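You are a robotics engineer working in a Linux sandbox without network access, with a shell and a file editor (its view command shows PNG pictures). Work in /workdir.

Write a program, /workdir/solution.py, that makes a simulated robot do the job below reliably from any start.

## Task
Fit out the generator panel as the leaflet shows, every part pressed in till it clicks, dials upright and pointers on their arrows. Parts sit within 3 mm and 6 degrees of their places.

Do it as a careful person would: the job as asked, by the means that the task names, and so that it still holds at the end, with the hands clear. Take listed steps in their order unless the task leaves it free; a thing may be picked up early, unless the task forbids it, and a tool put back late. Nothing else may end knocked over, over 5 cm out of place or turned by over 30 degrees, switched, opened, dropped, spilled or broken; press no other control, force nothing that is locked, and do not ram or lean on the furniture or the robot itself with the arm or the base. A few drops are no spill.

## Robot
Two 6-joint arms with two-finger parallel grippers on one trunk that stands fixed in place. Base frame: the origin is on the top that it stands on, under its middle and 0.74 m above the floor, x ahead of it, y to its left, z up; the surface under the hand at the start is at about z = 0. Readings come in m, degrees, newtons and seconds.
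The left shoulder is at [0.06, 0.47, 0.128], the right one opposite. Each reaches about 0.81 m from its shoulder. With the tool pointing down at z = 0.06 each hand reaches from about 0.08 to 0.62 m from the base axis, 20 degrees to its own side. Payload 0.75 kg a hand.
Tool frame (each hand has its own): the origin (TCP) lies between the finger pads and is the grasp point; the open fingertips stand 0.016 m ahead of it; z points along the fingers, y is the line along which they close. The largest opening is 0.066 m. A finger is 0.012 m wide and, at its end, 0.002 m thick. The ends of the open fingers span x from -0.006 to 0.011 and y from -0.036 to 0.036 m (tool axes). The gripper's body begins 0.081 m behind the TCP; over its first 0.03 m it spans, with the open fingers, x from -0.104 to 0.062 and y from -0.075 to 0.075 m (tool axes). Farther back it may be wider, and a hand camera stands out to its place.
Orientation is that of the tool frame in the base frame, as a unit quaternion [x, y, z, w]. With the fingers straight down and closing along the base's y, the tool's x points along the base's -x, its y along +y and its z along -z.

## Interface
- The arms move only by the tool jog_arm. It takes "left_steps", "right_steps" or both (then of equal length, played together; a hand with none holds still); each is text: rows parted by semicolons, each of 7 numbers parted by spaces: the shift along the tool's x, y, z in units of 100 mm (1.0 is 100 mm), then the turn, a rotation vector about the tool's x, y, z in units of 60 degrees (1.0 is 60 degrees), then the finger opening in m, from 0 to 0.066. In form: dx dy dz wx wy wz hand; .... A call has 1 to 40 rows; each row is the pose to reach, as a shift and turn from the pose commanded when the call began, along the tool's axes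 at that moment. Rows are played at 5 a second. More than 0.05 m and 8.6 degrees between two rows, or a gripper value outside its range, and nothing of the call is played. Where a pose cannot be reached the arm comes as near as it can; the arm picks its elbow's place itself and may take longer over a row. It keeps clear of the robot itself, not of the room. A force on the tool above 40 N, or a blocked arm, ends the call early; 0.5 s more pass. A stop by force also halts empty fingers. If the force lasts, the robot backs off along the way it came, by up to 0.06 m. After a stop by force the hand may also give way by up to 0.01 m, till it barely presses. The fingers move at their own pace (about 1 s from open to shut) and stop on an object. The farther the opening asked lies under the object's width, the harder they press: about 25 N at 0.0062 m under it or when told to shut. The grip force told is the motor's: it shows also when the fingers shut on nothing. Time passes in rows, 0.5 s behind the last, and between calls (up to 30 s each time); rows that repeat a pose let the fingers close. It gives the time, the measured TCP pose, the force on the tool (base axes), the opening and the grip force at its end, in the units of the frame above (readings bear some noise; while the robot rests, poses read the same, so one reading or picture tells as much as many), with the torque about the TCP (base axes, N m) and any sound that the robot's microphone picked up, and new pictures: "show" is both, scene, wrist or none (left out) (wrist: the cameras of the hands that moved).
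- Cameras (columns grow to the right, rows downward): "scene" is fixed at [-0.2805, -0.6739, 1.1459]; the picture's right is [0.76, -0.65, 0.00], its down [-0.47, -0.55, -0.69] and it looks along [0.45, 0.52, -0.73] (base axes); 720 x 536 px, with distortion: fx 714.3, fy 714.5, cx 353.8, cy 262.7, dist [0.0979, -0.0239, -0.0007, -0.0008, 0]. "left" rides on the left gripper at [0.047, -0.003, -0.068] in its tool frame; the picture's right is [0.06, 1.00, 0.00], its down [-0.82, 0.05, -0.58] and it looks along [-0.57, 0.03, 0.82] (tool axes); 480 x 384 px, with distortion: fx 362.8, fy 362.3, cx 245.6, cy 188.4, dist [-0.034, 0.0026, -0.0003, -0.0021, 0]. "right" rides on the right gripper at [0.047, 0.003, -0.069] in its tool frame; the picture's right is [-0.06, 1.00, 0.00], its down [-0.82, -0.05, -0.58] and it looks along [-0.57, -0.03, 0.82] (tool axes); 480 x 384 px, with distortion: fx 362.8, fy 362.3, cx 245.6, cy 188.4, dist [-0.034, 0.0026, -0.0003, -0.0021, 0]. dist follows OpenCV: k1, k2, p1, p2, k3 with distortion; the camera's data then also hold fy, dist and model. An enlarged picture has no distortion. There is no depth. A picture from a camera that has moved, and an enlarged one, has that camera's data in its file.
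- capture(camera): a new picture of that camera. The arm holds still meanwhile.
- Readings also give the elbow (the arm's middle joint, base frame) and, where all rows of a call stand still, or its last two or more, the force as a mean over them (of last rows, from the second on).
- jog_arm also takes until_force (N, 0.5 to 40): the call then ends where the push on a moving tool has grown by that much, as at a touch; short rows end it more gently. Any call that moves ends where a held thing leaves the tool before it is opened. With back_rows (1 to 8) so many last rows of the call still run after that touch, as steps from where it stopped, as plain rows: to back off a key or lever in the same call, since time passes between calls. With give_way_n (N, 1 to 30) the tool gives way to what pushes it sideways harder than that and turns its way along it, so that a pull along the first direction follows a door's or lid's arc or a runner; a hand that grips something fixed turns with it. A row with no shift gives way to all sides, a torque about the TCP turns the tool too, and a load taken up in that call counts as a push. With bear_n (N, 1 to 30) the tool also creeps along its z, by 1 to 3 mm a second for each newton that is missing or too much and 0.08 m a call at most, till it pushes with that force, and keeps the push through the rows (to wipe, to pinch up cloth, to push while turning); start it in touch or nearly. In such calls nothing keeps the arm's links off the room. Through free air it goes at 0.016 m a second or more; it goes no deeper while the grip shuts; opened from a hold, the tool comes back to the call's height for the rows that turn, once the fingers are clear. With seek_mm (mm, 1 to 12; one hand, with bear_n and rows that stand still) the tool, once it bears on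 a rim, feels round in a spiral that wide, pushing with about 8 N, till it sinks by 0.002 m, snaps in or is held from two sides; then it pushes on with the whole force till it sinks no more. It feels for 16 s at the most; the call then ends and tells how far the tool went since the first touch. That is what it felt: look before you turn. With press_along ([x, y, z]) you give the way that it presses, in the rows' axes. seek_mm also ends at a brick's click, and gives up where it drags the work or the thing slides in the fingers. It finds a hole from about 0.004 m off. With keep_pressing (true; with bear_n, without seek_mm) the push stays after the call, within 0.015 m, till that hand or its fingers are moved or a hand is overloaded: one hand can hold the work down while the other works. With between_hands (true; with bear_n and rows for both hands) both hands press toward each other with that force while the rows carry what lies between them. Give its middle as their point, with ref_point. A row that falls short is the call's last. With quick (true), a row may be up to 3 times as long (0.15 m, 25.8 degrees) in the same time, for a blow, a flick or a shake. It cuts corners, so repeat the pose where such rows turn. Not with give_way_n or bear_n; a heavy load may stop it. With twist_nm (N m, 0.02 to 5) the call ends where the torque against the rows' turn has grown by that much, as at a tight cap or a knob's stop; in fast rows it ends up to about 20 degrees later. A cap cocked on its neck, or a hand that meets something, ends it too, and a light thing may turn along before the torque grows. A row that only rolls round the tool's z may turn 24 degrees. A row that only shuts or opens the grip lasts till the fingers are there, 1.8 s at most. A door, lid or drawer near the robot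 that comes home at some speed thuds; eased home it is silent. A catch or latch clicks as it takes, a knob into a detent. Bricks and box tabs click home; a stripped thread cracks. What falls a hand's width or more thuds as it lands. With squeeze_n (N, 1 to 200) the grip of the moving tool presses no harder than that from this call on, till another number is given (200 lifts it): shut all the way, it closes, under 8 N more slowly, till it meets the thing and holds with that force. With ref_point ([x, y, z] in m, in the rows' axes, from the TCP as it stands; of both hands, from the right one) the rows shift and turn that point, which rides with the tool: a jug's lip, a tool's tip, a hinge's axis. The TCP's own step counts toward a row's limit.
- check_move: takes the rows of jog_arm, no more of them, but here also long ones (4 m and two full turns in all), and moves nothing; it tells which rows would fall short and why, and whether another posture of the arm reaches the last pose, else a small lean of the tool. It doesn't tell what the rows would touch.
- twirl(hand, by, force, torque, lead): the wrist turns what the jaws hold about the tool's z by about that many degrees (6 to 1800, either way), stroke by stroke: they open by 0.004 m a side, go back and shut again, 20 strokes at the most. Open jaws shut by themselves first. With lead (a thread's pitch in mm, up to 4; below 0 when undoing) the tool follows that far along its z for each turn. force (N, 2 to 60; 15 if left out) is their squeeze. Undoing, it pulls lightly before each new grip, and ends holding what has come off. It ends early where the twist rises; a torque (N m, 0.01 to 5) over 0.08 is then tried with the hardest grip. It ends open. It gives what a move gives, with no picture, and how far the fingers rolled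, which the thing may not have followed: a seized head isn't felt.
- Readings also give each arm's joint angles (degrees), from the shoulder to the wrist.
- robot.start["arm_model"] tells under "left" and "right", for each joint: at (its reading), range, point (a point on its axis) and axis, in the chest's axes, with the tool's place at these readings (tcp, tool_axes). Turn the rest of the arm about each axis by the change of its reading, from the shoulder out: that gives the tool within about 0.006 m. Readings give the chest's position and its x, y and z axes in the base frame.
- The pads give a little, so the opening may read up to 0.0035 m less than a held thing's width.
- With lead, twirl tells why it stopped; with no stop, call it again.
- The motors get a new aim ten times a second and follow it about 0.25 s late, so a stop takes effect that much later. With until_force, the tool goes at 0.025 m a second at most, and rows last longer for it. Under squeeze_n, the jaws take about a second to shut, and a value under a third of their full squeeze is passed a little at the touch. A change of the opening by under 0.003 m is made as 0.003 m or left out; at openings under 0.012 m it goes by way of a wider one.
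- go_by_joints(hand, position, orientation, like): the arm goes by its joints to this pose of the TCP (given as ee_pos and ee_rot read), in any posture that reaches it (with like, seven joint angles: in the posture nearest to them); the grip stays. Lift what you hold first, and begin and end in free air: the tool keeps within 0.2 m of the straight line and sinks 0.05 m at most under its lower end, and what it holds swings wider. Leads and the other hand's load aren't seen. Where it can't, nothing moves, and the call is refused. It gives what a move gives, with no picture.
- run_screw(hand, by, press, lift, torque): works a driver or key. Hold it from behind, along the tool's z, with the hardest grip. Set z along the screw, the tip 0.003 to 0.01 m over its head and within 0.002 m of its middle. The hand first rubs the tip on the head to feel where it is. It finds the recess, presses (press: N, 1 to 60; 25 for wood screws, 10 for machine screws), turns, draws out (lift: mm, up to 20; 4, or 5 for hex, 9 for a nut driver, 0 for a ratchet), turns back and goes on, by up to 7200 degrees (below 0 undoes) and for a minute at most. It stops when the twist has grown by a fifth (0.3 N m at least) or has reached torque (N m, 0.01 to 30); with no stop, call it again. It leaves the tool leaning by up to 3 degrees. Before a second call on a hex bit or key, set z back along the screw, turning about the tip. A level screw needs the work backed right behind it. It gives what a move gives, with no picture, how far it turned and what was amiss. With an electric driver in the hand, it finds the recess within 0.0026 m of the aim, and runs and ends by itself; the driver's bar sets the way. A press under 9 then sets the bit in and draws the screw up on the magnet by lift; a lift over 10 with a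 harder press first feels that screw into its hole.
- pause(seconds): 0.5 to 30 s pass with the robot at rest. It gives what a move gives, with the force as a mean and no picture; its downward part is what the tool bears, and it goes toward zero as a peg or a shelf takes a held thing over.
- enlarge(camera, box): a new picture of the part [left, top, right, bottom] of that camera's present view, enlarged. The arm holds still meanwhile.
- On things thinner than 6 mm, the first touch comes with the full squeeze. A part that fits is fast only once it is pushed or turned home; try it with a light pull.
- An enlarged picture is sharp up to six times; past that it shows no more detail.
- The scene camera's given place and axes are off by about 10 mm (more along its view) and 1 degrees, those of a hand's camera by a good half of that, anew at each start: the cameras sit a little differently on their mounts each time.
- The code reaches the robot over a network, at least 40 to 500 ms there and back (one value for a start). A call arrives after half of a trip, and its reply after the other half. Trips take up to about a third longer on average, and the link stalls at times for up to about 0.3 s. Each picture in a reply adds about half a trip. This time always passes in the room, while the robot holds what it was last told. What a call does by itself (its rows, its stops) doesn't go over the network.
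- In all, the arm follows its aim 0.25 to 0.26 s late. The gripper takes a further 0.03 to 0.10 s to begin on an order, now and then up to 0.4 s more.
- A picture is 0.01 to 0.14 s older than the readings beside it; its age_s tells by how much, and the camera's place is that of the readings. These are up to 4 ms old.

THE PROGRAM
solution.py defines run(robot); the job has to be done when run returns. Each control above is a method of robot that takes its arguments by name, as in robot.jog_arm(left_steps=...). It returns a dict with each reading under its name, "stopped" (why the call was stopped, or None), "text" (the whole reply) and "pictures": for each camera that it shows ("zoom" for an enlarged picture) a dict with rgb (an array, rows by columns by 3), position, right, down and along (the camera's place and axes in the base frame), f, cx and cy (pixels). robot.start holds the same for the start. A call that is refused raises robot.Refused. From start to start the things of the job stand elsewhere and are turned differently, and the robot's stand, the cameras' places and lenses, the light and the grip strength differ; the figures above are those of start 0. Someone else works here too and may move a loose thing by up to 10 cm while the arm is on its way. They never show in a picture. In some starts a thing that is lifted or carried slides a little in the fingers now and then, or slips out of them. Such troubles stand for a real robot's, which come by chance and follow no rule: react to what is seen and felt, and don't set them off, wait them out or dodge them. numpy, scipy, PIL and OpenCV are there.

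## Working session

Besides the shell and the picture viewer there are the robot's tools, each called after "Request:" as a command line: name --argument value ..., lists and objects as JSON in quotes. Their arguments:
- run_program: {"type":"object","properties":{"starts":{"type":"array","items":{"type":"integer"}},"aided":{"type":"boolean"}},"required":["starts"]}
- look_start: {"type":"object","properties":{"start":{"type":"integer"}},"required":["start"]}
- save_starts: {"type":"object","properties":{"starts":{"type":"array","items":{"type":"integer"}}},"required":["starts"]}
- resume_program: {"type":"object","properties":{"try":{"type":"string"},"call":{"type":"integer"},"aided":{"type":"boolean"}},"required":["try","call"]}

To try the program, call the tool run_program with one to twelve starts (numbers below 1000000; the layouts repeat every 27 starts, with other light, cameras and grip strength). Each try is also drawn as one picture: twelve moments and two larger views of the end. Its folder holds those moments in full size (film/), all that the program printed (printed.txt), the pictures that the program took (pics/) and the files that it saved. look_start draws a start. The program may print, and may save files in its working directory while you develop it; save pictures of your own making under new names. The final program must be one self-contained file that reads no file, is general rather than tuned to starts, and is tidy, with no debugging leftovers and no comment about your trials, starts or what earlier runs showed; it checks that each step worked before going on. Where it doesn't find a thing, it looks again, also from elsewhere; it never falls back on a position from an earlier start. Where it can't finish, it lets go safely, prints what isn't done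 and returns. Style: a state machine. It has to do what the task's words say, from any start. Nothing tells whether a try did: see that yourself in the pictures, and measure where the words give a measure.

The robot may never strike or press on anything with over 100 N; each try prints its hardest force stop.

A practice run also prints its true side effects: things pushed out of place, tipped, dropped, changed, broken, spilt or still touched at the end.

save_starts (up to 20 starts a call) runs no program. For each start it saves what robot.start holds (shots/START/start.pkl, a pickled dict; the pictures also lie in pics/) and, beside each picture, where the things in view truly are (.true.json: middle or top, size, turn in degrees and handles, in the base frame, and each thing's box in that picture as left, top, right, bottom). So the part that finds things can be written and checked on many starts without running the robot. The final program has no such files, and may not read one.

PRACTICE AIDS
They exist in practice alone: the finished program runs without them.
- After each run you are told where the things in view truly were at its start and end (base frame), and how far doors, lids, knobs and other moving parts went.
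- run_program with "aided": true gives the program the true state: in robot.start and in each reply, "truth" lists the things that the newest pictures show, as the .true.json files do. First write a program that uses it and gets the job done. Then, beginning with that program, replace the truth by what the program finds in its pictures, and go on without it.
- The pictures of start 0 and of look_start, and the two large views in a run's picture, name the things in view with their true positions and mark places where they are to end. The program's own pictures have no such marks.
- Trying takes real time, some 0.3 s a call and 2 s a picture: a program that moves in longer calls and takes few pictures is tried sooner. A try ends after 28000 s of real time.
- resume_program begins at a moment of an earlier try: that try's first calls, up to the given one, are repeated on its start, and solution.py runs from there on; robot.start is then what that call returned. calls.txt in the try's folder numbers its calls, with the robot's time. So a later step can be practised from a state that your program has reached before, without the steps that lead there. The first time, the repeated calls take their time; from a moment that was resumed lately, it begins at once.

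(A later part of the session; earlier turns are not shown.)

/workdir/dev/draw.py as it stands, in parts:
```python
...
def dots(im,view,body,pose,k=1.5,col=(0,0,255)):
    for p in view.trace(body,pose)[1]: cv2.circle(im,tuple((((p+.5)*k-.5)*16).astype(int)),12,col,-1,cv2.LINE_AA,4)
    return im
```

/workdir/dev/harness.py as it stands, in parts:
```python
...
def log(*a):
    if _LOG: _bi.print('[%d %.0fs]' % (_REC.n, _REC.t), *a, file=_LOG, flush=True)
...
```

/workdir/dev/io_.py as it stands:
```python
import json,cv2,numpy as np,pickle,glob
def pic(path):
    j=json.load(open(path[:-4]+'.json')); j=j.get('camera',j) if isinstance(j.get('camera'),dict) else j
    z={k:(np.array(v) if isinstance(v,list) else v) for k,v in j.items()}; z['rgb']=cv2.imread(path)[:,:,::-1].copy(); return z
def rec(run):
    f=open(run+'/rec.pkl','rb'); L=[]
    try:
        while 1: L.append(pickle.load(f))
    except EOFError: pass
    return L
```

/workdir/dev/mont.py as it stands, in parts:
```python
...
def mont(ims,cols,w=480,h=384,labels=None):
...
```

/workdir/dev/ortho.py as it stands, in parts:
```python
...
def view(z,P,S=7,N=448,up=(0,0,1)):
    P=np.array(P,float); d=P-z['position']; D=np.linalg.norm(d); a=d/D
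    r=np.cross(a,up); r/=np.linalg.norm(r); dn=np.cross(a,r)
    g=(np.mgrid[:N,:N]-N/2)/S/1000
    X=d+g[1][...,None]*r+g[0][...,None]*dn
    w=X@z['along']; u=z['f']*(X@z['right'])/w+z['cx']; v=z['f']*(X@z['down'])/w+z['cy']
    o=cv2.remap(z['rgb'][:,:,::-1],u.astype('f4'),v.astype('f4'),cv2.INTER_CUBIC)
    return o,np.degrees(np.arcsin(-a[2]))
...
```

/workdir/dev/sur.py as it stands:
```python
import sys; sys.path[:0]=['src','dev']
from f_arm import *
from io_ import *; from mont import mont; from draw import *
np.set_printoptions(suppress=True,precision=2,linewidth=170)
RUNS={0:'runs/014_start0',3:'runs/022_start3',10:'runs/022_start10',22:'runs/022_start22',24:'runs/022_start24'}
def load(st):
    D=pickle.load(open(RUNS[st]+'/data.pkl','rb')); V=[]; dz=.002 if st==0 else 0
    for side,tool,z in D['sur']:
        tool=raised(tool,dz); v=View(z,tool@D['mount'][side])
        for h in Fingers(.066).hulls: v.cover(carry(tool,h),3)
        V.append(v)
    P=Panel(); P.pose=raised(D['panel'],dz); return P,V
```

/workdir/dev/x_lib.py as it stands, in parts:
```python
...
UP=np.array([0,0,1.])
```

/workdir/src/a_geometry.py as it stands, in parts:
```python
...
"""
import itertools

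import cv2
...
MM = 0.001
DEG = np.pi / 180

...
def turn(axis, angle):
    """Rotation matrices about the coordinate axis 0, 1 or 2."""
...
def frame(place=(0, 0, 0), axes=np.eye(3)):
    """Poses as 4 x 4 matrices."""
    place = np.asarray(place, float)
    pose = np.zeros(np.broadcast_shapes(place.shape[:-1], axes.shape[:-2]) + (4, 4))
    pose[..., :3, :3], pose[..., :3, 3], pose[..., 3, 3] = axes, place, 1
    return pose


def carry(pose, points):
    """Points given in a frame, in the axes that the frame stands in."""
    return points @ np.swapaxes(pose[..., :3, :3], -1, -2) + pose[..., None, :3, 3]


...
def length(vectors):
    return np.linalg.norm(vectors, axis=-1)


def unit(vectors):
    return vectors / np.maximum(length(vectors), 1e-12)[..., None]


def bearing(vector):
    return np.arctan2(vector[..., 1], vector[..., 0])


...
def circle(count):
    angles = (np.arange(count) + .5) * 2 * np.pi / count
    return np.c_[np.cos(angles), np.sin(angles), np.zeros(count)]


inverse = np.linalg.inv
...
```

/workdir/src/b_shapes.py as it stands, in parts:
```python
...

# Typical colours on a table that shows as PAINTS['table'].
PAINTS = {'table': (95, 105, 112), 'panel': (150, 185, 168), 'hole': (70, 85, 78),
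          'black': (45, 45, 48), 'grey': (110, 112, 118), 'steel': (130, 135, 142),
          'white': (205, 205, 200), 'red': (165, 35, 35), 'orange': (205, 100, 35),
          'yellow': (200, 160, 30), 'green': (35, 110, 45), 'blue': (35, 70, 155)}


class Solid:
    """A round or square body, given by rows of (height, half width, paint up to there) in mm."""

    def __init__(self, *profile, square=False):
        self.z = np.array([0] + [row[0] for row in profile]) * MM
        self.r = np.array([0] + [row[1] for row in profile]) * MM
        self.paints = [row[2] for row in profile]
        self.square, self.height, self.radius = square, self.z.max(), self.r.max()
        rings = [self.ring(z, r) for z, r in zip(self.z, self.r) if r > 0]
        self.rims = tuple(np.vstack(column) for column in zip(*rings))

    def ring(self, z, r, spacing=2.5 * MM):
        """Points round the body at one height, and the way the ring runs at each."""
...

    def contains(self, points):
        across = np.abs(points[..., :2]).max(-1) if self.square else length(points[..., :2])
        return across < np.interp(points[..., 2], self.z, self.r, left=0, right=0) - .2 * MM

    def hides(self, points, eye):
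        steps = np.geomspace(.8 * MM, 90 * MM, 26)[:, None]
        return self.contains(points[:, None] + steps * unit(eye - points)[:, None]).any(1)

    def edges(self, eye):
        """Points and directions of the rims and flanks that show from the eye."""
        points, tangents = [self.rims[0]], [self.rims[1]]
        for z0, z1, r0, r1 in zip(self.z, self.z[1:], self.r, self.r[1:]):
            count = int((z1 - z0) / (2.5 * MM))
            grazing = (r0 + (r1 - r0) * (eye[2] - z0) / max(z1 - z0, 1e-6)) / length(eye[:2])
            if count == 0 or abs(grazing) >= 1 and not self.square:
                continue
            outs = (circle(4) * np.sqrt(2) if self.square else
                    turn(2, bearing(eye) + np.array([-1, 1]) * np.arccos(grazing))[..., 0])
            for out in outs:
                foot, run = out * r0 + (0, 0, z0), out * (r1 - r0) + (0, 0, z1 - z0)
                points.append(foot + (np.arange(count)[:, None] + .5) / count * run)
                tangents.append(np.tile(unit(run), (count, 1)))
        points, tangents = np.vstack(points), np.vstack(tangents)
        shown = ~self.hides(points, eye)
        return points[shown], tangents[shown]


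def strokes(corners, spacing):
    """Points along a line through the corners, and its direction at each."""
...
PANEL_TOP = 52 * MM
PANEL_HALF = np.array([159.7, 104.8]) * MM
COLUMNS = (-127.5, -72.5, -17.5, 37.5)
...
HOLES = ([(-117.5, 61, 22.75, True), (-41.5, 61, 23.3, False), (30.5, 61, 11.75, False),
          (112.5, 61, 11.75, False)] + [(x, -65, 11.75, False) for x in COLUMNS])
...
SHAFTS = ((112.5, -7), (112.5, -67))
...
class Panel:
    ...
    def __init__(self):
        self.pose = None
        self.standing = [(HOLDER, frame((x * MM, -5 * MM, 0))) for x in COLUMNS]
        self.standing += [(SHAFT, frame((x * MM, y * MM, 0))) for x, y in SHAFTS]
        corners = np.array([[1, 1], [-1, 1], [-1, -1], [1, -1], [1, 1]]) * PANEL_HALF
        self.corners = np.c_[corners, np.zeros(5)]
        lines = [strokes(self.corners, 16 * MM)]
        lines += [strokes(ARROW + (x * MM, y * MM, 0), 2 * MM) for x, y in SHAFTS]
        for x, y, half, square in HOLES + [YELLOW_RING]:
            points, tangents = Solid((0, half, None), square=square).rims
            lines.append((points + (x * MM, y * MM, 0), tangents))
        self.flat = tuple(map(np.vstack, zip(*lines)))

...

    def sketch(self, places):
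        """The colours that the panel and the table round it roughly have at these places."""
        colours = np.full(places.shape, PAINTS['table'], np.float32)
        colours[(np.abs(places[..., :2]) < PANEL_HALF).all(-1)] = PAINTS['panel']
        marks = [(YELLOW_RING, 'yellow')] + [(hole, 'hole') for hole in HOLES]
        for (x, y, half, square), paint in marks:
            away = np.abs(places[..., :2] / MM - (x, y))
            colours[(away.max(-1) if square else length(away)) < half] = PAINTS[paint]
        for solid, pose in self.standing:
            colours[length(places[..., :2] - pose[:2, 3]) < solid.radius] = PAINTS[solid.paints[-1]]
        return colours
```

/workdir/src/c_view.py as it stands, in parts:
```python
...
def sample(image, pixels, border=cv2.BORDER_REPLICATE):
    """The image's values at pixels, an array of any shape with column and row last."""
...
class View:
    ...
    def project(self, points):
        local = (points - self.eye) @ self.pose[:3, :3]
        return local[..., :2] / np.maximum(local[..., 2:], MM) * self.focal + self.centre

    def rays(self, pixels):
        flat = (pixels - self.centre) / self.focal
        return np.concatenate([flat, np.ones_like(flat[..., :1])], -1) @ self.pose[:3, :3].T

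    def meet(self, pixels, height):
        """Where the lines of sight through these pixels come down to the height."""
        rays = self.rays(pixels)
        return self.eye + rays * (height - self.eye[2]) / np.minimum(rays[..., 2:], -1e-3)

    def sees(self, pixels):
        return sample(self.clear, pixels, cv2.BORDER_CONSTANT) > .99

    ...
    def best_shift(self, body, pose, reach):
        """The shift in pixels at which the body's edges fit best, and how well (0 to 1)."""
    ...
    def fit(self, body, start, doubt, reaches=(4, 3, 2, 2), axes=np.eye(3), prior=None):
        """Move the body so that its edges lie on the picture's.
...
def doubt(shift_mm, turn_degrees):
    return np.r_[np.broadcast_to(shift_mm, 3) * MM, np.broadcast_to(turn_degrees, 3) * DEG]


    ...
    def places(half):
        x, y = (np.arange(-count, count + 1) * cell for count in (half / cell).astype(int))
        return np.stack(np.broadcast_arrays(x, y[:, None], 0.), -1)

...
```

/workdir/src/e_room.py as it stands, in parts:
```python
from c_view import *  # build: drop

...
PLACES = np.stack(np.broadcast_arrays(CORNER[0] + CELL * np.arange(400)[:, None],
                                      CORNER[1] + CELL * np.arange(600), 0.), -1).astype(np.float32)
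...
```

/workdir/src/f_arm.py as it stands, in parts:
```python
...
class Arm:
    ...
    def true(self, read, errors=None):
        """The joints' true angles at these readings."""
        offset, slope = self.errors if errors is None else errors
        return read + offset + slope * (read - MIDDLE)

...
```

View /workdir/v/m.jpg

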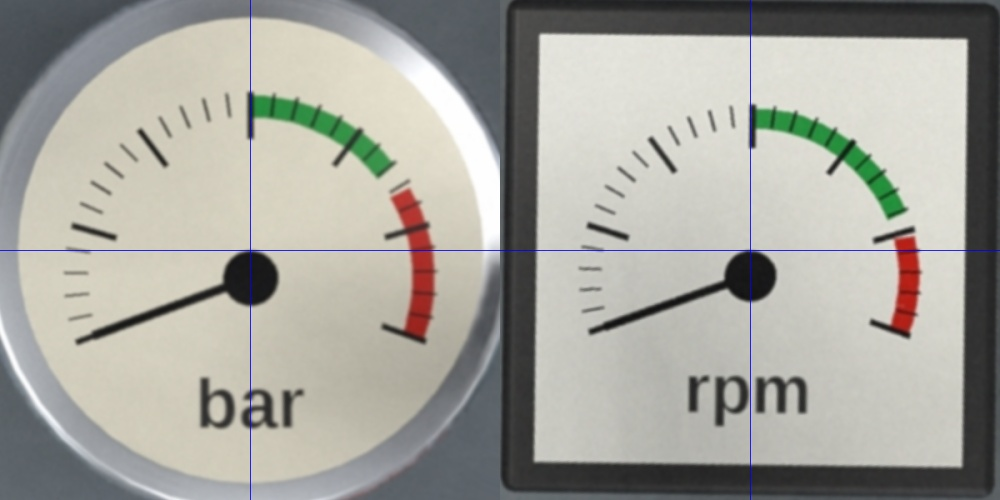

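```bash
cd /workdir && python3 - <<'E'
s=open('src/b_shapes.py').read()
s=s.replace('''        self.rims = tuple(np.vstack(column) for column in zip(*rings))
''','''        self.rims = tuple(np.vstack(column) for column in zip(*rings))
        self.skin = tuple(np.concatenate(column) for column in zip(*self.patches()))
''')
s=s.replace('''    def contains(self, points):''','''    def patches(self):
        """Points on the surface, their normals (as long as their areas) and their paints."""
        for z0, z1, r0, r1, paint in zip(self.z, self.z[1:], self.r, self.r[1:], self.paints):
            slant = np.hypot(z1 - z0, r1 - r0)
            count = 1 + int(slant / (5 * MM))
            for share in (np.arange(count) + .5) / count:
                r = r0 + share * (r1 - r0)
                points, along = self.ring(z0 + share * (z1 - z0), r, 5 * MM)
                normals = along @ turn(2, np.pi / 2) * (z1 - z0) + (0, 0, r0 - r1)
                girth = r * (8 if self.square else 2 * np.pi)
                yield (points, normals * girth / count / len(points),
                       np.full(len(points), list(PAINTS).index(paint)))

    def contains(self, points):''')
s=s.replace("Solid((0, half, None), square=square)","Solid((0, half, 'hole'), square=square)")
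open('src/b_shapes.py','w').write(s)
E
cat > src/d_parts.py <<'E'
from c_view import *  # build: drop


# --------------------------------------------------------------------- parts

def dial(radius, green_to, red_from):
    """The painter of a dial whose scale has this radius in mm; the arcs end at these degrees."""
    def paint(places):
        away = places[..., :2] / (radius * MM) + (0, .15)
        out, angle = length(away), (bearing(away) / DEG + 90) % 360 - 90
        tick = 200 - 220 / 6 * np.clip(np.round((200 - angle) * 6 / 220), 0, 6)
        colours = np.full(places.shape, PAINTS['white'], np.float32)
        colours[(out > .87) & (out < .985) & (angle < 90) & (angle > green_to)] = PAINTS['green']
        colours[(out > .87) & (out < .985) & (angle < red_from) & (angle > -20)] = PAINTS['red']
        lines = (out * np.abs(angle - tick) * DEG < .024) & (out < 1) & ((out > .77) | (tick == 200))
        colours[lines | (out < .146)] = PAINTS['black']
        return colours
    return paint


def pointer(body, stripe):
    """The painter of a knob's top."""
    def paint(places):
        marked = (np.abs(places[..., :1]) < 1.2 * MM) & (places[..., 1:2] > 0)
        return np.where(marked, PAINTS[stripe], PAINTS[body]).astype(np.float32)
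    return paint


class Kind:
    """A kind of part. Its z axis points out of the panel, its y axis up a dial or along a pointer.

    In mm: `pinch` is the height at which it is held; `mouth` and `seat` are the heights of its
    foot over the panel as it enters and when it is home. `tilts` are the degrees at which it
    can rest, and `face` paints its top where that has to point the right way.
    """

    def __init__(self, name, solid, pinch, mouth, seat, tilts, face=None):
        self.name, self.solid, self.face = name, solid, face
        self.pinch, self.mouth, self.seat = np.array([0, 0, pinch * MM]), mouth * MM, seat * MM
        self.tilts = np.array(tilts) * DEG
        self.middle = np.array([0, 0, solid.height / 2])
        self.width = 2 * np.interp(pinch * MM + np.arange(-4, 5) * MM, solid.z, solid.r).max()

    def resting(self, place, axes):
        """Poses with these axes that have the middle over the place and the lowest point on it."""
        lowest = (self.solid.rims[0] @ axes[..., 2, :, None]).min((-1, -2))
        return frame(place - axes @ self.middle * (1, 1, 0) - lowest[..., None] * UP, axes)


def lens(paint):
    solid = Solid((0, 14.15, paint), (19, 14.15, paint), (26.2, 12.6, paint), (29, 0, paint))
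    return Kind(f'{paint} lens', solid, 14, 10, .5, (0, 90, 170))


def button(paint):
    solid = Solid((0, 11, paint), (20, 11, paint), (20, 14.7, 'steel'), (24.6, 14.7, 'steel'),
                  (24.6, 13.5, 'steel'), (32.5, 13.5, paint), (33, 0, paint))
    return Kind(f'{paint} button', solid, 27.5, 0, -20, (0, 83, 180))


def knob(paint, stripe):
    solid = Solid(*((z, r, paint) for z, r in ((0, 14.5), (2, 14.5), (2, 12.2), (17, 12.2),
                                               (18, 11.1), (18, 0))))
    return Kind(f'{paint} knob', solid, 11, 14, 0, (0, 97, 180), pointer(paint, stripe))


METER = Kind('speed meter', Solid(
    (0, 22, 'black'), (28.3, 22, 'black'), (28.3, 23.9, 'black'), (38.6, 23.9, 'black'),
    (39, 20.4, 'black'), (39, 0, 'white'), square=True), 35.5, 0, -28, (0, 86, 180), dial(16.4, 22, 15))
GAUGE = Kind('oil gauge', Solid(
    (0, 22.5, 'steel'), (28, 22.5, 'steel'), (28, 26, 'steel'), (38, 26, 'steel'),
    (39, 22.3, 'steel'), (39, 0, 'white')), 35, 0, -28, (0, 83, 180), dial(17.8, 38, 30))
BUZZER = Kind('buzzer', Solid(
    (0, 11, 'black'), (19.7, 11, 'black'), (19.7, 15, 'black'), (31.5, 15, 'black'),
    (33, 11.8, 'black'), (33, 10.05, 'grey'), (33, 7.75, 'black'), (33, 6, 'grey'),
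    (33, 0, 'black')), 27.5, 0, -20, (0, 85, 180))
MUSHROOM = Kind('mushroom button', Solid(
    (0, 11, 'black'), (19.7, 11, 'black'), (19.7, 14.5, 'black'), (32.5, 14.5, 'black'),
    (32.5, 20, 'red'), (43, 20, 'red'), (48, 0, 'red')), 36, 0, -20, (0, 75, 170))
BULB = Kind('bulb', Solid(
    (0, 6.5, 'steel'), (11.3, 6.5, 'steel'), (22, 6.5, 'white'), (23.6, 4.2, 'white'),
    (23.6, 0, 'yellow')), 18.5, 10, 0, (0, 90, 180))

# The leaflet's steps in their order: each part with its place on the panel, in mm.
KIT = ([(METER, HOLES[0][:2]), (GAUGE, HOLES[1][:2]), (BUZZER, HOLES[2][:2]), (MUSHROOM, HOLES[3][:2])]
       + [(BULB, (x, -5)) for x in COLUMNS]
       + [(lens(paint), (x, -5)) for paint, x in zip(('white', 'green', 'orange', 'red'), COLUMNS)]
       + [(button(paint), (x, -65)) for paint, x in zip(('blue', 'green', 'red', 'yellow'), COLUMNS)]
       + [(knob('black', 'white'), SHAFTS[0]), (knob('grey', 'red'), SHAFTS[1])])
E
sed -i 's/^DEG = np.pi \/ 180/DEG = np.pi \/ 180\nUP = np.array([0, 0, 1.])/' src/a_geometry.py
sed -i 's/from c_view import/from d_parts import/' src/e_room.py
cat >> dev/sur.py <<'E'
KINDS={k.name:k for k,_ in KIT}
def kind_of(name):
    w=name.split(); return KINDS[{'meter':'speed meter','gauge':'oil gauge','buzzer':'buzzer','bulb':'bulb'}.get(w[-1]) or ('mushroom button' if 'mush' in name else w[0]+' '+w[-1])]
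def truth(st):
    out=[]
    for t in json.load(open(f'shots/{st%27}/pics/000_scene.true.json'))['things'][1:]:
        k=kind_of(t['name']); out.append((k,np.array(t['centre']),t['yaw']*DEG,t['tilt']*DEG))
    return out
E
cat > dev/t_a.py <<'E'
from sur import *
C={}
for st in RUNS:
    P,V=load(st); D=pickle.load(open(RUNS[st]+'/data.pkl','rb')); T=[]
    for (side,_,_),v in zip(D['sur'],V):
        g=cv2.GaussianBlur(v.rgb,(0,0),1.5); sl=np.hypot(cv2.Sobel(g,-1,1,0),cv2.Sobel(g,-1,0,1)).mean(2)/8
        pl=v.meet(np.stack(np.meshgrid(np.arange(480.),np.arange(384.)),-1),0); loc=carry(inverse(P.pose),pl)
        m=(sl<.6)&(v.clear>0)&(pl[...,0]>0)&(pl[...,0]<.5)&(pl[...,1]<.53)&(abs(loc[...,:2])>PANEL_HALF+.04).any(-1)
        t=np.median(v.rgb[m],0) if m.sum()>3000 else np.zeros(3); T.append((side[0],t.round().astype(int).tolist()))
        if m.sum()<3000: continue
        for k,c,yaw,tilt in truth(st):
            if not v.sees(v.project(c)): continue
            best=(0,)
            for a in (np.arange(0,360,10)*DEG if tilt else [yaw]):
                Q=k.resting(c*(1,1,0),turn(2,a)@turn(1,tilt)); sc,sh=v.best_shift(k.solid,Q,8)
                if sc>best[0]: best=sc,sh,Q
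            if best[0]<.2: continue
            Q=frame(v.meet(v.project(c)+best[1],c[2])-c)@best[2]
            pts,nr,pa=k.solid.skin; e=carry(inverse(Q),v.eye)[0]; ok=((unit(nr)*unit(e-pts)).sum(1)>.35)&~k.solid.hides(pts,e); px=v.project(carry(Q,pts)); ok&=v.sees(px)
            for p in set(pa[ok]):
                if (pa[ok]==p).sum()>3: C.setdefault((list(PAINTS)[p],k.name),[]).append(sample(v.rgb,px[ok&(pa==p)])/t*PAINTS['table'])
    print(st,T[::2])
for key in sorted(C):
    c=np.vstack(C[key]); md=np.array([np.median(x,0) for x in C[key]]); print(key,len(md),np.median(c,0).round(),'bright',np.percentile(c.max(1),[5,25,75,95]).round(),'views lo/hi',md.min(0).round(),md.max(0).round())
E
python3 dev/t_a.py
```

```text
0 [('r', [116, 125, 132]), ('r', [116, 126, 133]), ('r', [121, 129, 136]), ('r', [111, 119, 126]), ('r', [112, 121, 126]), ('r', [121, 130, 137]), ('l', [103, 111, 115]), ('l', [104, 113, 117]), ('l', [102, 111, 116]), ('l', [100, 107, 110]), ('l', [102, 111, 116]), ('l', [99, 106, 109]), ('l', [83, 90, 94])]
3 [('r', [96, 108, 116]), ('r', [89, 101, 108]), ('r', [90, 101, 109]), ('r', [91, 101, 108]), ('r', [82, 91, 98]), ('l', [87, 99, 107]), ('l', [80, 91, 98]), ('l', [88, 99, 107]), ('l', [60, 69, 76]), ('l', [99, 111, 120])]
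10 [('r', [124, 140, 150]), ('r', [122, 140, 149]), ('r', [125, 142, 152]), ('r', [106, 122, 130]), ('r', [131, 148, 158]), ('l', [134, 157, 171]), ('l', [136, 159, 174]), ('l', [107, 128, 140]), ('l', [141, 163, 177]), ('l', [115, 136, 147]), ('l', [105, 123, 135])]
22 [('r', [125, 140, 147]), ('r', [119, 133, 140]), ('r', [127, 143, 149]), ('r', [119, 134, 140]), ('l', [103, 121, 132]), ('l', [108, 128, 139]), ('l', [91, 108, 117]), ('l', [91, 108, 119]), ('l', [102, 120, 131])]
24 [('r', [136, 150, 158]), ('r', [144, 159, 167]), ('r', [146, 162, 170]), ('r', [133, 147, 154]), ('r', [129, 143, 151]), ('l', [127, 138, 142]), ('l', [133, 144, 148]), ('l', [138, 149, 155]), ('l', [128, 139, 143]), ('l', [129, 140, 144]), ('l', [140, 151, 155])]
('black', 'buzzer') 11 [68. 71. 76.] bright [ 31.  61.  98. 135.] views lo/hi [26. 29. 31.] [116. 119. 123.]
('black', 'mushroom button') 7 [31. 28. 30.] bright [24. 29. 57. 76.] views lo/hi [23. 21. 23.] [50. 32. 34.]
('black', 'speed meter') 19 [41. 43. 45.] bright [28. 32. 62. 88.] views lo/hi [24. 26. 29.] [76. 82. 87.]
('blue', 'blue button') 18 [ 40.  69. 127.] bright [ 54. 101. 146. 164.] views lo/hi [24. 35. 55.] [ 53.  83. 153.]
('green', 'green button') 16 [34. 91. 50.] bright [ 47.  69. 108. 129.] views lo/hi [18. 59. 31.] [ 59. 120.  75.]
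('green', 'green lens') 15 [ 42. 112.  59.] bright [ 50.  81. 120. 151.] views lo/hi [22. 62. 34.] [ 50. 126.  69.]
('grey', 'buzzer') 10 [128. 132. 138.] bright [114. 121. 160. 189.] views lo/hi [107. 110. 115.] [186. 185. 186.]
('orange', 'orange lens') 14 [171.  93.  44.] bright [ 93. 154. 191. 211.] views lo/hi [152.  85.  39.] [202. 100.  48.]
('red', 'mushroom button') 20 [151.  48.  46.] bright [103. 141. 158. 175.] views lo/hi [136.  41.  41.] [176.  56.  55.]
('red', 'red button') 12 [132.  47.  48.] bright [ 81. 114. 149. 162.] views lo/hi [89. 36. 35.] [151.  58.  58.]
('red', 'red lens') 11 [142.  47.  46.] bright [ 93. 120. 152. 169.] views lo/hi [128.  44.  43.] [157.  49.  49.]
('steel', 'blue button') 14 [ 86.  94. 107.] bright [ 50.  80. 145. 207.] views lo/hi [30. 37. 65.] [138. 147. 155.]
('steel', 'bulb') 56 [117. 120. 123.] bright [ 69.  92. 155. 182.] views lo/hi [51. 57. 60.] [173. 176. 175.]
('steel', 'green button') 15 [ 91. 103. 103.] bright [ 53.  81. 133. 185.] views lo/hi [47. 73. 58.] [120. 125. 132.]
('steel', 'oil gauge') 21 [123. 129. 134.] bright [ 65.  85. 159. 199.] views lo/hi [64. 72. 80.] [174. 176. 183.]
('steel', 'red button') 12 [113. 117. 122.] bright [ 81. 102. 165. 215.] views lo/hi [ 93.  97. 101.] [149. 153. 158.]
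('steel', 'yellow button') 4 [112. 117. 119.] bright [ 83. 101. 137. 168.] views lo/hi [109. 112. 111.] [132. 137. 143.]
('white', 'bulb') 57 [134. 139. 138.] bright [ 72. 115. 167. 186.] views lo/hi [72. 79. 85.] [197. 198. 195.]
('white', 'oil gauge') 21 [192. 189. 182.] bright [121. 178. 205. 224.] views lo/hi [170. 172. 166.] [217. 223. 225.]
('white', 'speed meter') 19 [177. 182. 184.] bright [123. 168. 203. 217.] views lo/hi [147. 150. 148.] [219. 226. 230.]
('white', 'white lens') 20 [171. 174. 174.] bright [ 99. 141. 184. 203.] views lo/hi [158. 162. 163.] [204. 206. 203.]
('yellow', 'bulb') 4 [51. 58. 53.] bright [42. 56. 65. 78.] views lo/hi [35. 42. 43.] [72. 70. 63.]
('yellow', 'yellow button') 4 [149. 127.  38.] bright [100. 133. 160. 185.] views lo/hi [138. 118.  34.] [176. 147.  41.]
```

```bash
cd /workdir && python3 - <<'E'
s=open('src/b_shapes.py').read()
i=s.index("# Typical colours"); j=s.index("class Solid")
s=s[:i]+'''# Typical colours on a table that shows as PAINTS['table'].
PAINTS = {'table': (95, 105, 112), 'panel': (128, 158, 148), 'hole': (60, 72, 68),
          'black': (45, 47, 50), 'grey': (108, 110, 115), 'steel': (120, 124, 128),
          'white': (186, 186, 181), 'red': (148, 46, 45), 'orange': (178, 94, 43),
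          'yellow': (165, 135, 38), 'green': (40, 110, 57), 'blue': (38, 69, 138)}
PAINT_NUMBER = {paint: number for number, paint in enumerate(PAINTS)}

# Directions spread evenly over all sides.
RISES = np.linspace(-1, 1, 400)
OUTLOOKS = (turn(2, 2.39996 * np.arange(400)) @ turn(1, np.arccos(RISES)))[..., 2]


'''+s[j:]
s=s.replace("list(PAINTS).index(paint)","PAINT_NUMBER[paint]")
s=s.replace('''    def edges(self, eye):
        """Points and directions of the rims''','''    @functools.cached_property
    def areas(self):
        """The area that each patch of the skin shows toward each outlook."""
        points, normals, _ = self.skin
        return np.array([np.maximum(normals @ way, 0) * ~self.hides(points, way) for way in OUTLOOKS],
                        np.float32)

    def edges(self, eye):
        """Points and directions of the rims''')
open('src/b_shapes.py','w').write(s)
s=open('src/a_geometry.py').read()
s=s.replace("import itertools\n","import functools\nimport itertools\n")
open('src/a_geometry.py','w').write(s)
s=open('src/d_parts.py').read()
s=s.replace('''
    def resting(self''','''        self.attitudes = np.array([turn(2, azimuth) @ turn(1, tilt) for tilt in self.tilts
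                                   for azimuth in self.azimuths(tilt)])

    def azimuths(self, tilt):
        """The turns on the table that tell apart how the part looks at this tilt."""
        if 0 < tilt < np.pi:
            return np.arange(0, 360, 20) * DEG
        return np.arange(0, 90, 10 if self.solid.square else 90) * DEG

    def resting(self''')
s+='''

# ------------------------------------------------------------- finding parts

# How far a paint may differ: in its tint, and in the logarithm of its brightness down and up.
LEEWAY = {'table': (.05, .4, .25), 'panel': (.05, .35, .25), 'black': (.15, 9, .5),
          'grey': (.08, .35, .3), 'steel': (.15, .7, 9), 'white': (.09, .22, 9)}
BRIGHT_LEEWAY = (.13, .7, .45)
LIKELY, SURE = .2, .3


@functools.cache
def paint_table():
    """How much every colour, in steps of 4, looks like each paint."""
    def split(colours):
        top = colours.max(-1, keepdims=True) + 10
        return (colours + 10) / top, np.log(top[..., 0])

    tints, levels = split(np.moveaxis(np.mgrid[2:256:4, 2:256:4, 2:256:4], 0, -1).astype(np.float32))
    likeness = []
    for paint, colour in PAINTS.items():
        (tint, level), (off, down, up) = split(np.array(colour)), LEEWAY.get(paint, BRIGHT_LEEWAY)
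        misfit = ((length(tints - tint) / off) ** 2
                  + ((levels - level) / np.where(levels < level, down, up)) ** 2)
        likeness.append((255 * np.exp(-misfit / 2)).astype(np.uint8))
    return np.stack(likeness, -1)


class Sighting:
    """A part at rest somewhere, and how well a picture bore that out (0 to 1)."""

    def __init__(self, kind, pose, score):
        self.kind, self.pose, self.score = kind, pose, score
        self.middle = carry(pose, kind.middle)[0]
        self.outline = carry(pose, kind.solid.rims[0])

    def overlaps(self, other):
        return length(self.middle - other.middle) < .4 * (self.kind.width + other.kind.width)


class Finder:
    """Finds parts in one view; `table` is the table's colour as that camera shows it."""

    def __init__(self, view, table):
        self.view, self.table = view, table
        blurred = cv2.GaussianBlur(view.rgb * np.float32(PAINTS['table'] / table), (0, 0), 1.2)
        slope = np.hypot(cv2.Sobel(blurred, -1, 1, 0), cv2.Sobel(blurred, -1, 0, 1)).max(2) / 8
        plain = (slope < 2.2) & (self.liken(blurred)[..., PAINT_NUMBER['table']] > 50)
        self.bare = cv2.morphologyEx(np.uint8(plain * view.clear), cv2.MORPH_OPEN, np.ones((7, 7)))
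        light = np.median(blurred[self.bare > 0][:, 1]) if self.bare.sum() > 5000 else PAINTS['table'][1]
        self.likeness = self.liken(view.rgb * PAINTS['table'] / table * np.sqrt(PAINTS['table'][1] / light))
        self.ground = self.likeness[..., :2].max(2) / np.float32(255)

    @staticmethod
    def liken(colours):
        return paint_table()[tuple(np.moveaxis(np.clip(colours // 4, 0, 63).astype(int), -1, 0))]

    def skin(self, kind, poses):
        """The patches of the part at these poses, and the area of each that shows."""
        toward = (self.view.eye - carry(poses, kind.middle)) @ poses[..., :3, :3]
        return carry(poses, kind.solid.skin[0]), kind.solid.areas[(toward[..., 0, :] @ OUTLOOKS.T).argmax(-1)]

    def paint_score(self, kind, poses):
        """How well each paint that should show does show."""
        points, areas = self.skin(kind, poses)
        pixels, paints = self.view.project(points), kind.solid.skin[2]
        seen = areas * self.view.sees(pixels)
        column, row = np.moveaxis(np.clip(pixels + .5, 0, np.array(self.ground.shape[::-1]) - 1).astype(int), -1, 0)
        members = paints[:, None] == np.unique(paints)
        totals = seen @ members + 1e-12
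        means = (seen * self.likeness[row, column, paints] / 255) @ members / totals
        weights = totals ** .7 / (totals ** .7).sum(-1, keepdims=True)
        return ((means + .03) ** weights).prod(-1) * np.minimum(1, seen.sum(-1) / areas.sum(-1) + .2) ** 2

    def free_share(self, pixels):
        """The share of bare table or panel at these pixels."""
        seen = self.view.sees(pixels)
        return (sample(self.ground, pixels) > .15)[seen].sum() / (seen.sum() + 1)

    def score(self, kind, pose):
        pixels = self.view.project(carry(pose, kind.solid.rims[0])).astype(np.float32)
        hull = strokes(np.vstack([cv2.convexHull(pixels)[:, 0]] * 2), 3)[0]
        middle = (pixels.min(0) + pixels.max(0)) / 2
        halo = hull + unit(hull - middle) * 3 * MM * self.view.focal / length(pose[:3, 3] - self.view.eye)
        edges = max(self.view.best_shift(kind.solid, pose, 0)[0], 0)
        return self.paint_score(kind, pose) * np.sqrt(edges) * self.free_share(halo)

    def settle(self, kind, pose, reach=5):
        """Slide and turn the part on its ground till it lies where the picture shows it."""
        middle = carry(pose, kind.middle)[0]
        shift = self.view.best_shift(kind.solid, pose, reach)[1]
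        pose = frame(self.view.meet(self.view.project(middle) + shift, middle[2]) - middle) @ pose
        turns = kind.solid.square or abs(pose[2, 2]) < .999
        pose = self.view.fit(kind.solid, pose, doubt((4, 4, .5), (.01, .01, 10 if turns else .01)), (3, 2, 2))[0]
        return Sighting(kind, pose, self.score(kind, pose))

    def blobs(self):
        """Patches of one paint, or of anything but table: the paint's numbers, middle and area."""
        masks = [(list(PAINT_NUMBER.values()), self.bare == 0)]
        masks += [([PAINT_NUMBER[paint]], self.likeness[..., PAINT_NUMBER[paint]] > 90)
                  for paint in ('black', 'white', 'red', 'orange', 'yellow', 'green', 'blue')]
        for paints, mask in masks:
            mask = cv2.morphologyEx(np.uint8(mask * self.view.clear), cv2.MORPH_OPEN, np.ones((3, 3)))
            mask = cv2.morphologyEx(mask, cv2.MORPH_CLOSE, np.ones((9, 9)))
            for contour in cv2.findContours(mask, cv2.RETR_LIST, cv2.CHAIN_APPROX_SIMPLE)[0]:
                moments = cv2.moments(contour)
                if moments['m00'] > 25 and cv2.contourArea(contour, True) < 0:
                    yield paints, np.array([moments['m10'], moments['m01']]) / moments['m00'], moments['m00']

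    def guesses(self, kind, paints, pixel, area, ground):
        """Poses at which the part's patches of these paints would make the blob, with their scores."""
        poses = kind.resting(self.view.meet(pixel, ground + kind.middle[2]) * (1, 1, 0) + ground * UP, kind.attitudes)
        points, areas = self.skin(kind, poses)
        areas = areas * np.isin(kind.solid.skin[2], paints) + 1e-12
        middles = np.einsum('np,npk->nk', areas, points) / areas.sum(1)[:, None]
        poses = frame(self.view.meet(pixel, middles[:, 2:]) - middles) @ poses
        ratio = np.maximum(areas.sum(1) / area, area / areas.sum(1))
        return zip(self.paint_score(kind, poses) / np.sqrt(ratio), itertools.repeat(kind), poses)

    def find(self, kinds, panel):
        """Sightings of these kinds, on the table or on the panel; rivals for one thing included."""
        found = []
        for paints, pixel, size in self.blobs():
            ground = PANEL_TOP * panel.covers(self.view.meet(pixel, PANEL_TOP + 10 * MM))
            scale = length(self.view.meet(pixel, ground + 15 * MM) - self.view.eye) / self.view.focal
            area = size * scale ** 2 / length(self.view.rays(pixel)) ** 3
            ring = pixel + circle(24)[:, :2] * (np.sqrt(area / np.pi) + 12 * MM) / scale
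            if not (6 * MM) ** 2 < area < (80 * MM) ** 2 or self.free_share(ring) < .3:
                continue
            guesses = [guess for kind in kinds if np.isin(kind.solid.skin[2], paints).any()
                       for guess in self.guesses(kind, paints, pixel, area, ground)]
            tried = []
            for score, kind, pose in sorted(guesses, key=lambda guess: -guess[0]):
                if score < .25 or len(tried) == 4:
                    break
                if not any(kind is other and pose[:3, 2] @ axis > .8 for other, axis in tried):
                    tried.append((kind, pose[:3, 2]))
                    found.append(self.settle(kind, pose))
        return best_of(sighting for sighting in found if sighting.score > LIKELY)


def best_of(sightings):
    """The best sighting of each kind at each place."""
    kept = []
    for sighting in sorted(sightings, key=lambda sighting: -sighting.score):
        if not any(other.kind is sighting.kind and other.overlaps(sighting) for other in kept):
            kept.append(sighting)
    return kept
'''
open('src/d_parts.py','w').write(s)
s=open('src/b_shapes.py').read()
s=s.replace('''    def sketch(self, places):''','''    def covers(self, points, margin=0.):
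        """Whether these points lie over or under the panel."""
        local = (points - self.pose[:3, 3]) @ self.pose[:3, :2]
        return (np.abs(local) < PANEL_HALF + margin).all(-1)

    def sketch(self, places):''')
open('src/b_shapes.py','w').write(s)
E
cat >> dev/sur.py <<'E'
def tables(st,P,V):
    D=pickle.load(open(RUNS[st]+'/data.pkl','rb')); S=[e[0] for e in D['sur']]; out={}
    for side in ('left','right'):
        c=[]
        for s,v in zip(S,V):
            if s!=side: continue
            pts=PLACES[::4,::4].reshape(-1,3); pts=pts[P.covers(pts,.09)&~P.covers(pts,.04)]; px=v.project(pts); c.append(sample(v.rgb,px[v.sees(px)]))
        out[side]=np.median(np.vstack(c),0)
    return [out[s] for s in S]
E
cat > dev/t_det.py <<'E'
from sur import *
import time
import d_parts; d_parts.LIKELY=.1
for st in [int(a) for a in sys.argv[1:]] or RUNS:
    P,V=load(st); T=tables(st,P,V); tr=truth(st); A=[]; t0=time.time(); ims=[]; per={}
    for n,(v,t) in enumerate(zip(V,T)):
        F=Finder(v,t); f=F.find(KINDS.values(),P); A+=f; im=img(v,1); im[(F.bare>0)]=im[(F.bare>0)]*(.8,1,.8)
        for s in f:
            s.view=n
            if s.score>.2: dots(im,v,s.kind.solid,s.pose,1); cv2.putText(im,'%s %.2f'%(s.kind.name[:9],s.score),tuple(v.project(s.middle).astype(int)+(8,12*sum(o.overlaps(s) for o in f if o.score>s.score))),0,.42,(0,255,255),1)
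        ims.append(im)
        for i,(k,c,_,_) in enumerate(tr):
            if v.sees(v.project(c+circle(8)*k.solid.radius)).all(): per.setdefault(i,[]).append(max([s.score for s in f if s.kind is k and length(s.middle-c)<.012]+[0]))
    print('start',st,'%.2f s a view'%((time.time()-t0)/len(V)),T[0].round(),T[-1].round()); B=best_of(A); used=[]
    for i,(k,c,yaw,tilt) in enumerate(tr):
        m=[s for s in B if s.kind is k and length(s.middle-c)<.012]; riv=[s for s in B if s.kind is not k and length(s.middle-c)<.012]; used+=m+riv
        print('  %-15s'%k.name,'%.2f %3.0f %.1fmm'%(m[0].score,np.arccos(m[0].pose[2,2].clip(-1,1))/DEG,length((m[0].middle-c)[:2])/MM) if m else 'MISSED',' '.join('%.0f'%(x*100) for x in per.get(i,[])),'| rival %s %.2f'%(riv[0].kind.name,riv[0].score) if riv else '')
    print('  other:',[(s.kind.name,round(float(s.score),2),int(np.arccos(s.pose[2,2].clip(-1,1))/DEG),(s.middle/MM).astype(int).tolist()) for s in B if s not in used and s.score>.2][:12])
    cv2.imwrite(f'v/det{st}.jpg',mont(ims[:20],5,400,320))
E
python3 dev/t_det.py 3 10
```

```text
start 3 0.45 s a view [ 92. 102. 109.] [ 82.  93. 100.]
  speed meter     0.69   0 1.7mm 61 69 | rival oil gauge 0.32
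  oil gauge       0.70   0 3.8mm 69 70 
  buzzer          0.46 180 3.2mm 0 46 | rival oil gauge 0.54
  mushroom button 0.73   0 1.2mm 0 73 0 
  bulb            0.43  90 3.8mm 43 23 | rival grey knob 0.34
  bulb            0.51  90 0.5mm 42 51 38 | rival grey knob 0.33
  bulb            0.58  90 2.3mm 58 26 | rival grey knob 0.35
  bulb            0.43  90 7.0mm 43 30 
  white lens      0.77 170 4.7mm 59 35 77 | rival oil gauge 0.38
  green lens      0.65 170 1.1mm 53 65 
  orange lens     0.73 170 3.1mm 68 73 60 | rival oil gauge 0.33
  red lens        0.65   0 2.1mm 65 | rival red button 0.25
  blue button     0.48  83 1.9mm 48 45 | rival oil gauge 0.29
  green button    0.59  83 1.3mm 49 59 17 | rival green lens 0.36
  red button      MISSED 0 | rival oil gauge 0.34
  other: [('buzzer', 0.62, 179, [345, 358, 16]), ('black knob', 0.59, 0, [349, 357, 9]), ('grey knob', 0.53, 0, [506, -197, 8]), ('yellow button', 0.51, 82, [113, 331, 14]), ('black knob', 0.43, 97, [318, 233, 65]), ('grey knob', 0.41, 179, [133, 31, 8]), ('red button', 0.37, 179, [42, -137, 15]), ('black knob', 0.36, 96, [320, 80, 65]), ('black knob', 0.34, 96, [319, 132, 65]), ('black knob', 0.34, 96, [316, 182, 65]), ('speed meter', 0.33, 86, [487, -266, 23]), ('black knob', 0.33, 96, [384, 166, 65])]
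start 10 0.45 s a view [135. 151. 161.] [119. 141. 151.]
  speed meter     0.76   0 5.2mm 76 74 63 | rival oil gauge 0.48
  oil gauge       0.75   0 4.6mm 47 75 67 63 46 68 | rival speed meter 0.34
  buzzer          0.32  85 9.1mm 0 0 | rival black knob 0.32
  mushroom button 0.79   0 3.9mm 79 70 75 37 
  bulb            0.59  90 4.6mm 58 59 31 | rival grey knob 0.14
  bulb            0.40 180 7.3mm 40 28 25 | rival black knob 0.31
  bulb            0.50  90 3.0mm 50 27 | rival grey knob 0.33
  bulb            0.51  90 4.0mm 40 47 51 35 | rival buzzer 0.37
  white lens      MISSED 0 0 | rival grey knob 0.38
  green lens      0.58 170 5.1mm 58 54 | rival green button 0.61
  orange lens     0.60   0 3.9mm 50 60 
  red lens        0.53   0 2.6mm 53 | rival oil gauge 0.33
  blue button     0.57  83 4.8mm 57 56 | rival oil gauge 0.29
  green button    0.40  83 3.2mm 38 40 | rival green lens 0.18
  yellow button   0.62  83 5.0mm 62 54 42 | rival oil gauge 0.33
  other: [('black knob', 0.8, 179, [198, 389, 9]), ('buzzer', 0.62, 179, [199, 389, 16]), ('red button', 0.49, 82, [500, -267, 14]), ('grey knob', 0.48, 179, [378, -202, 9]), ('black knob', 0.48, 0, [250, 127, 60]), ('black knob', 0.41, 97, [256, 243, 65]), ('black knob', 0.4, 97, [418, -264, 13]), ('buzzer', 0.37, 179, [243, 125, 68]), ('oil gauge', 0.36, 179, [248, 255, 71]), ('oil gauge', 0.35, 82, [531, 558, 24]), ('buzzer', 0.35, 179, [327, 146, 68]), ('orange lens', 0.35, 90, [251, -357, 14])]
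```

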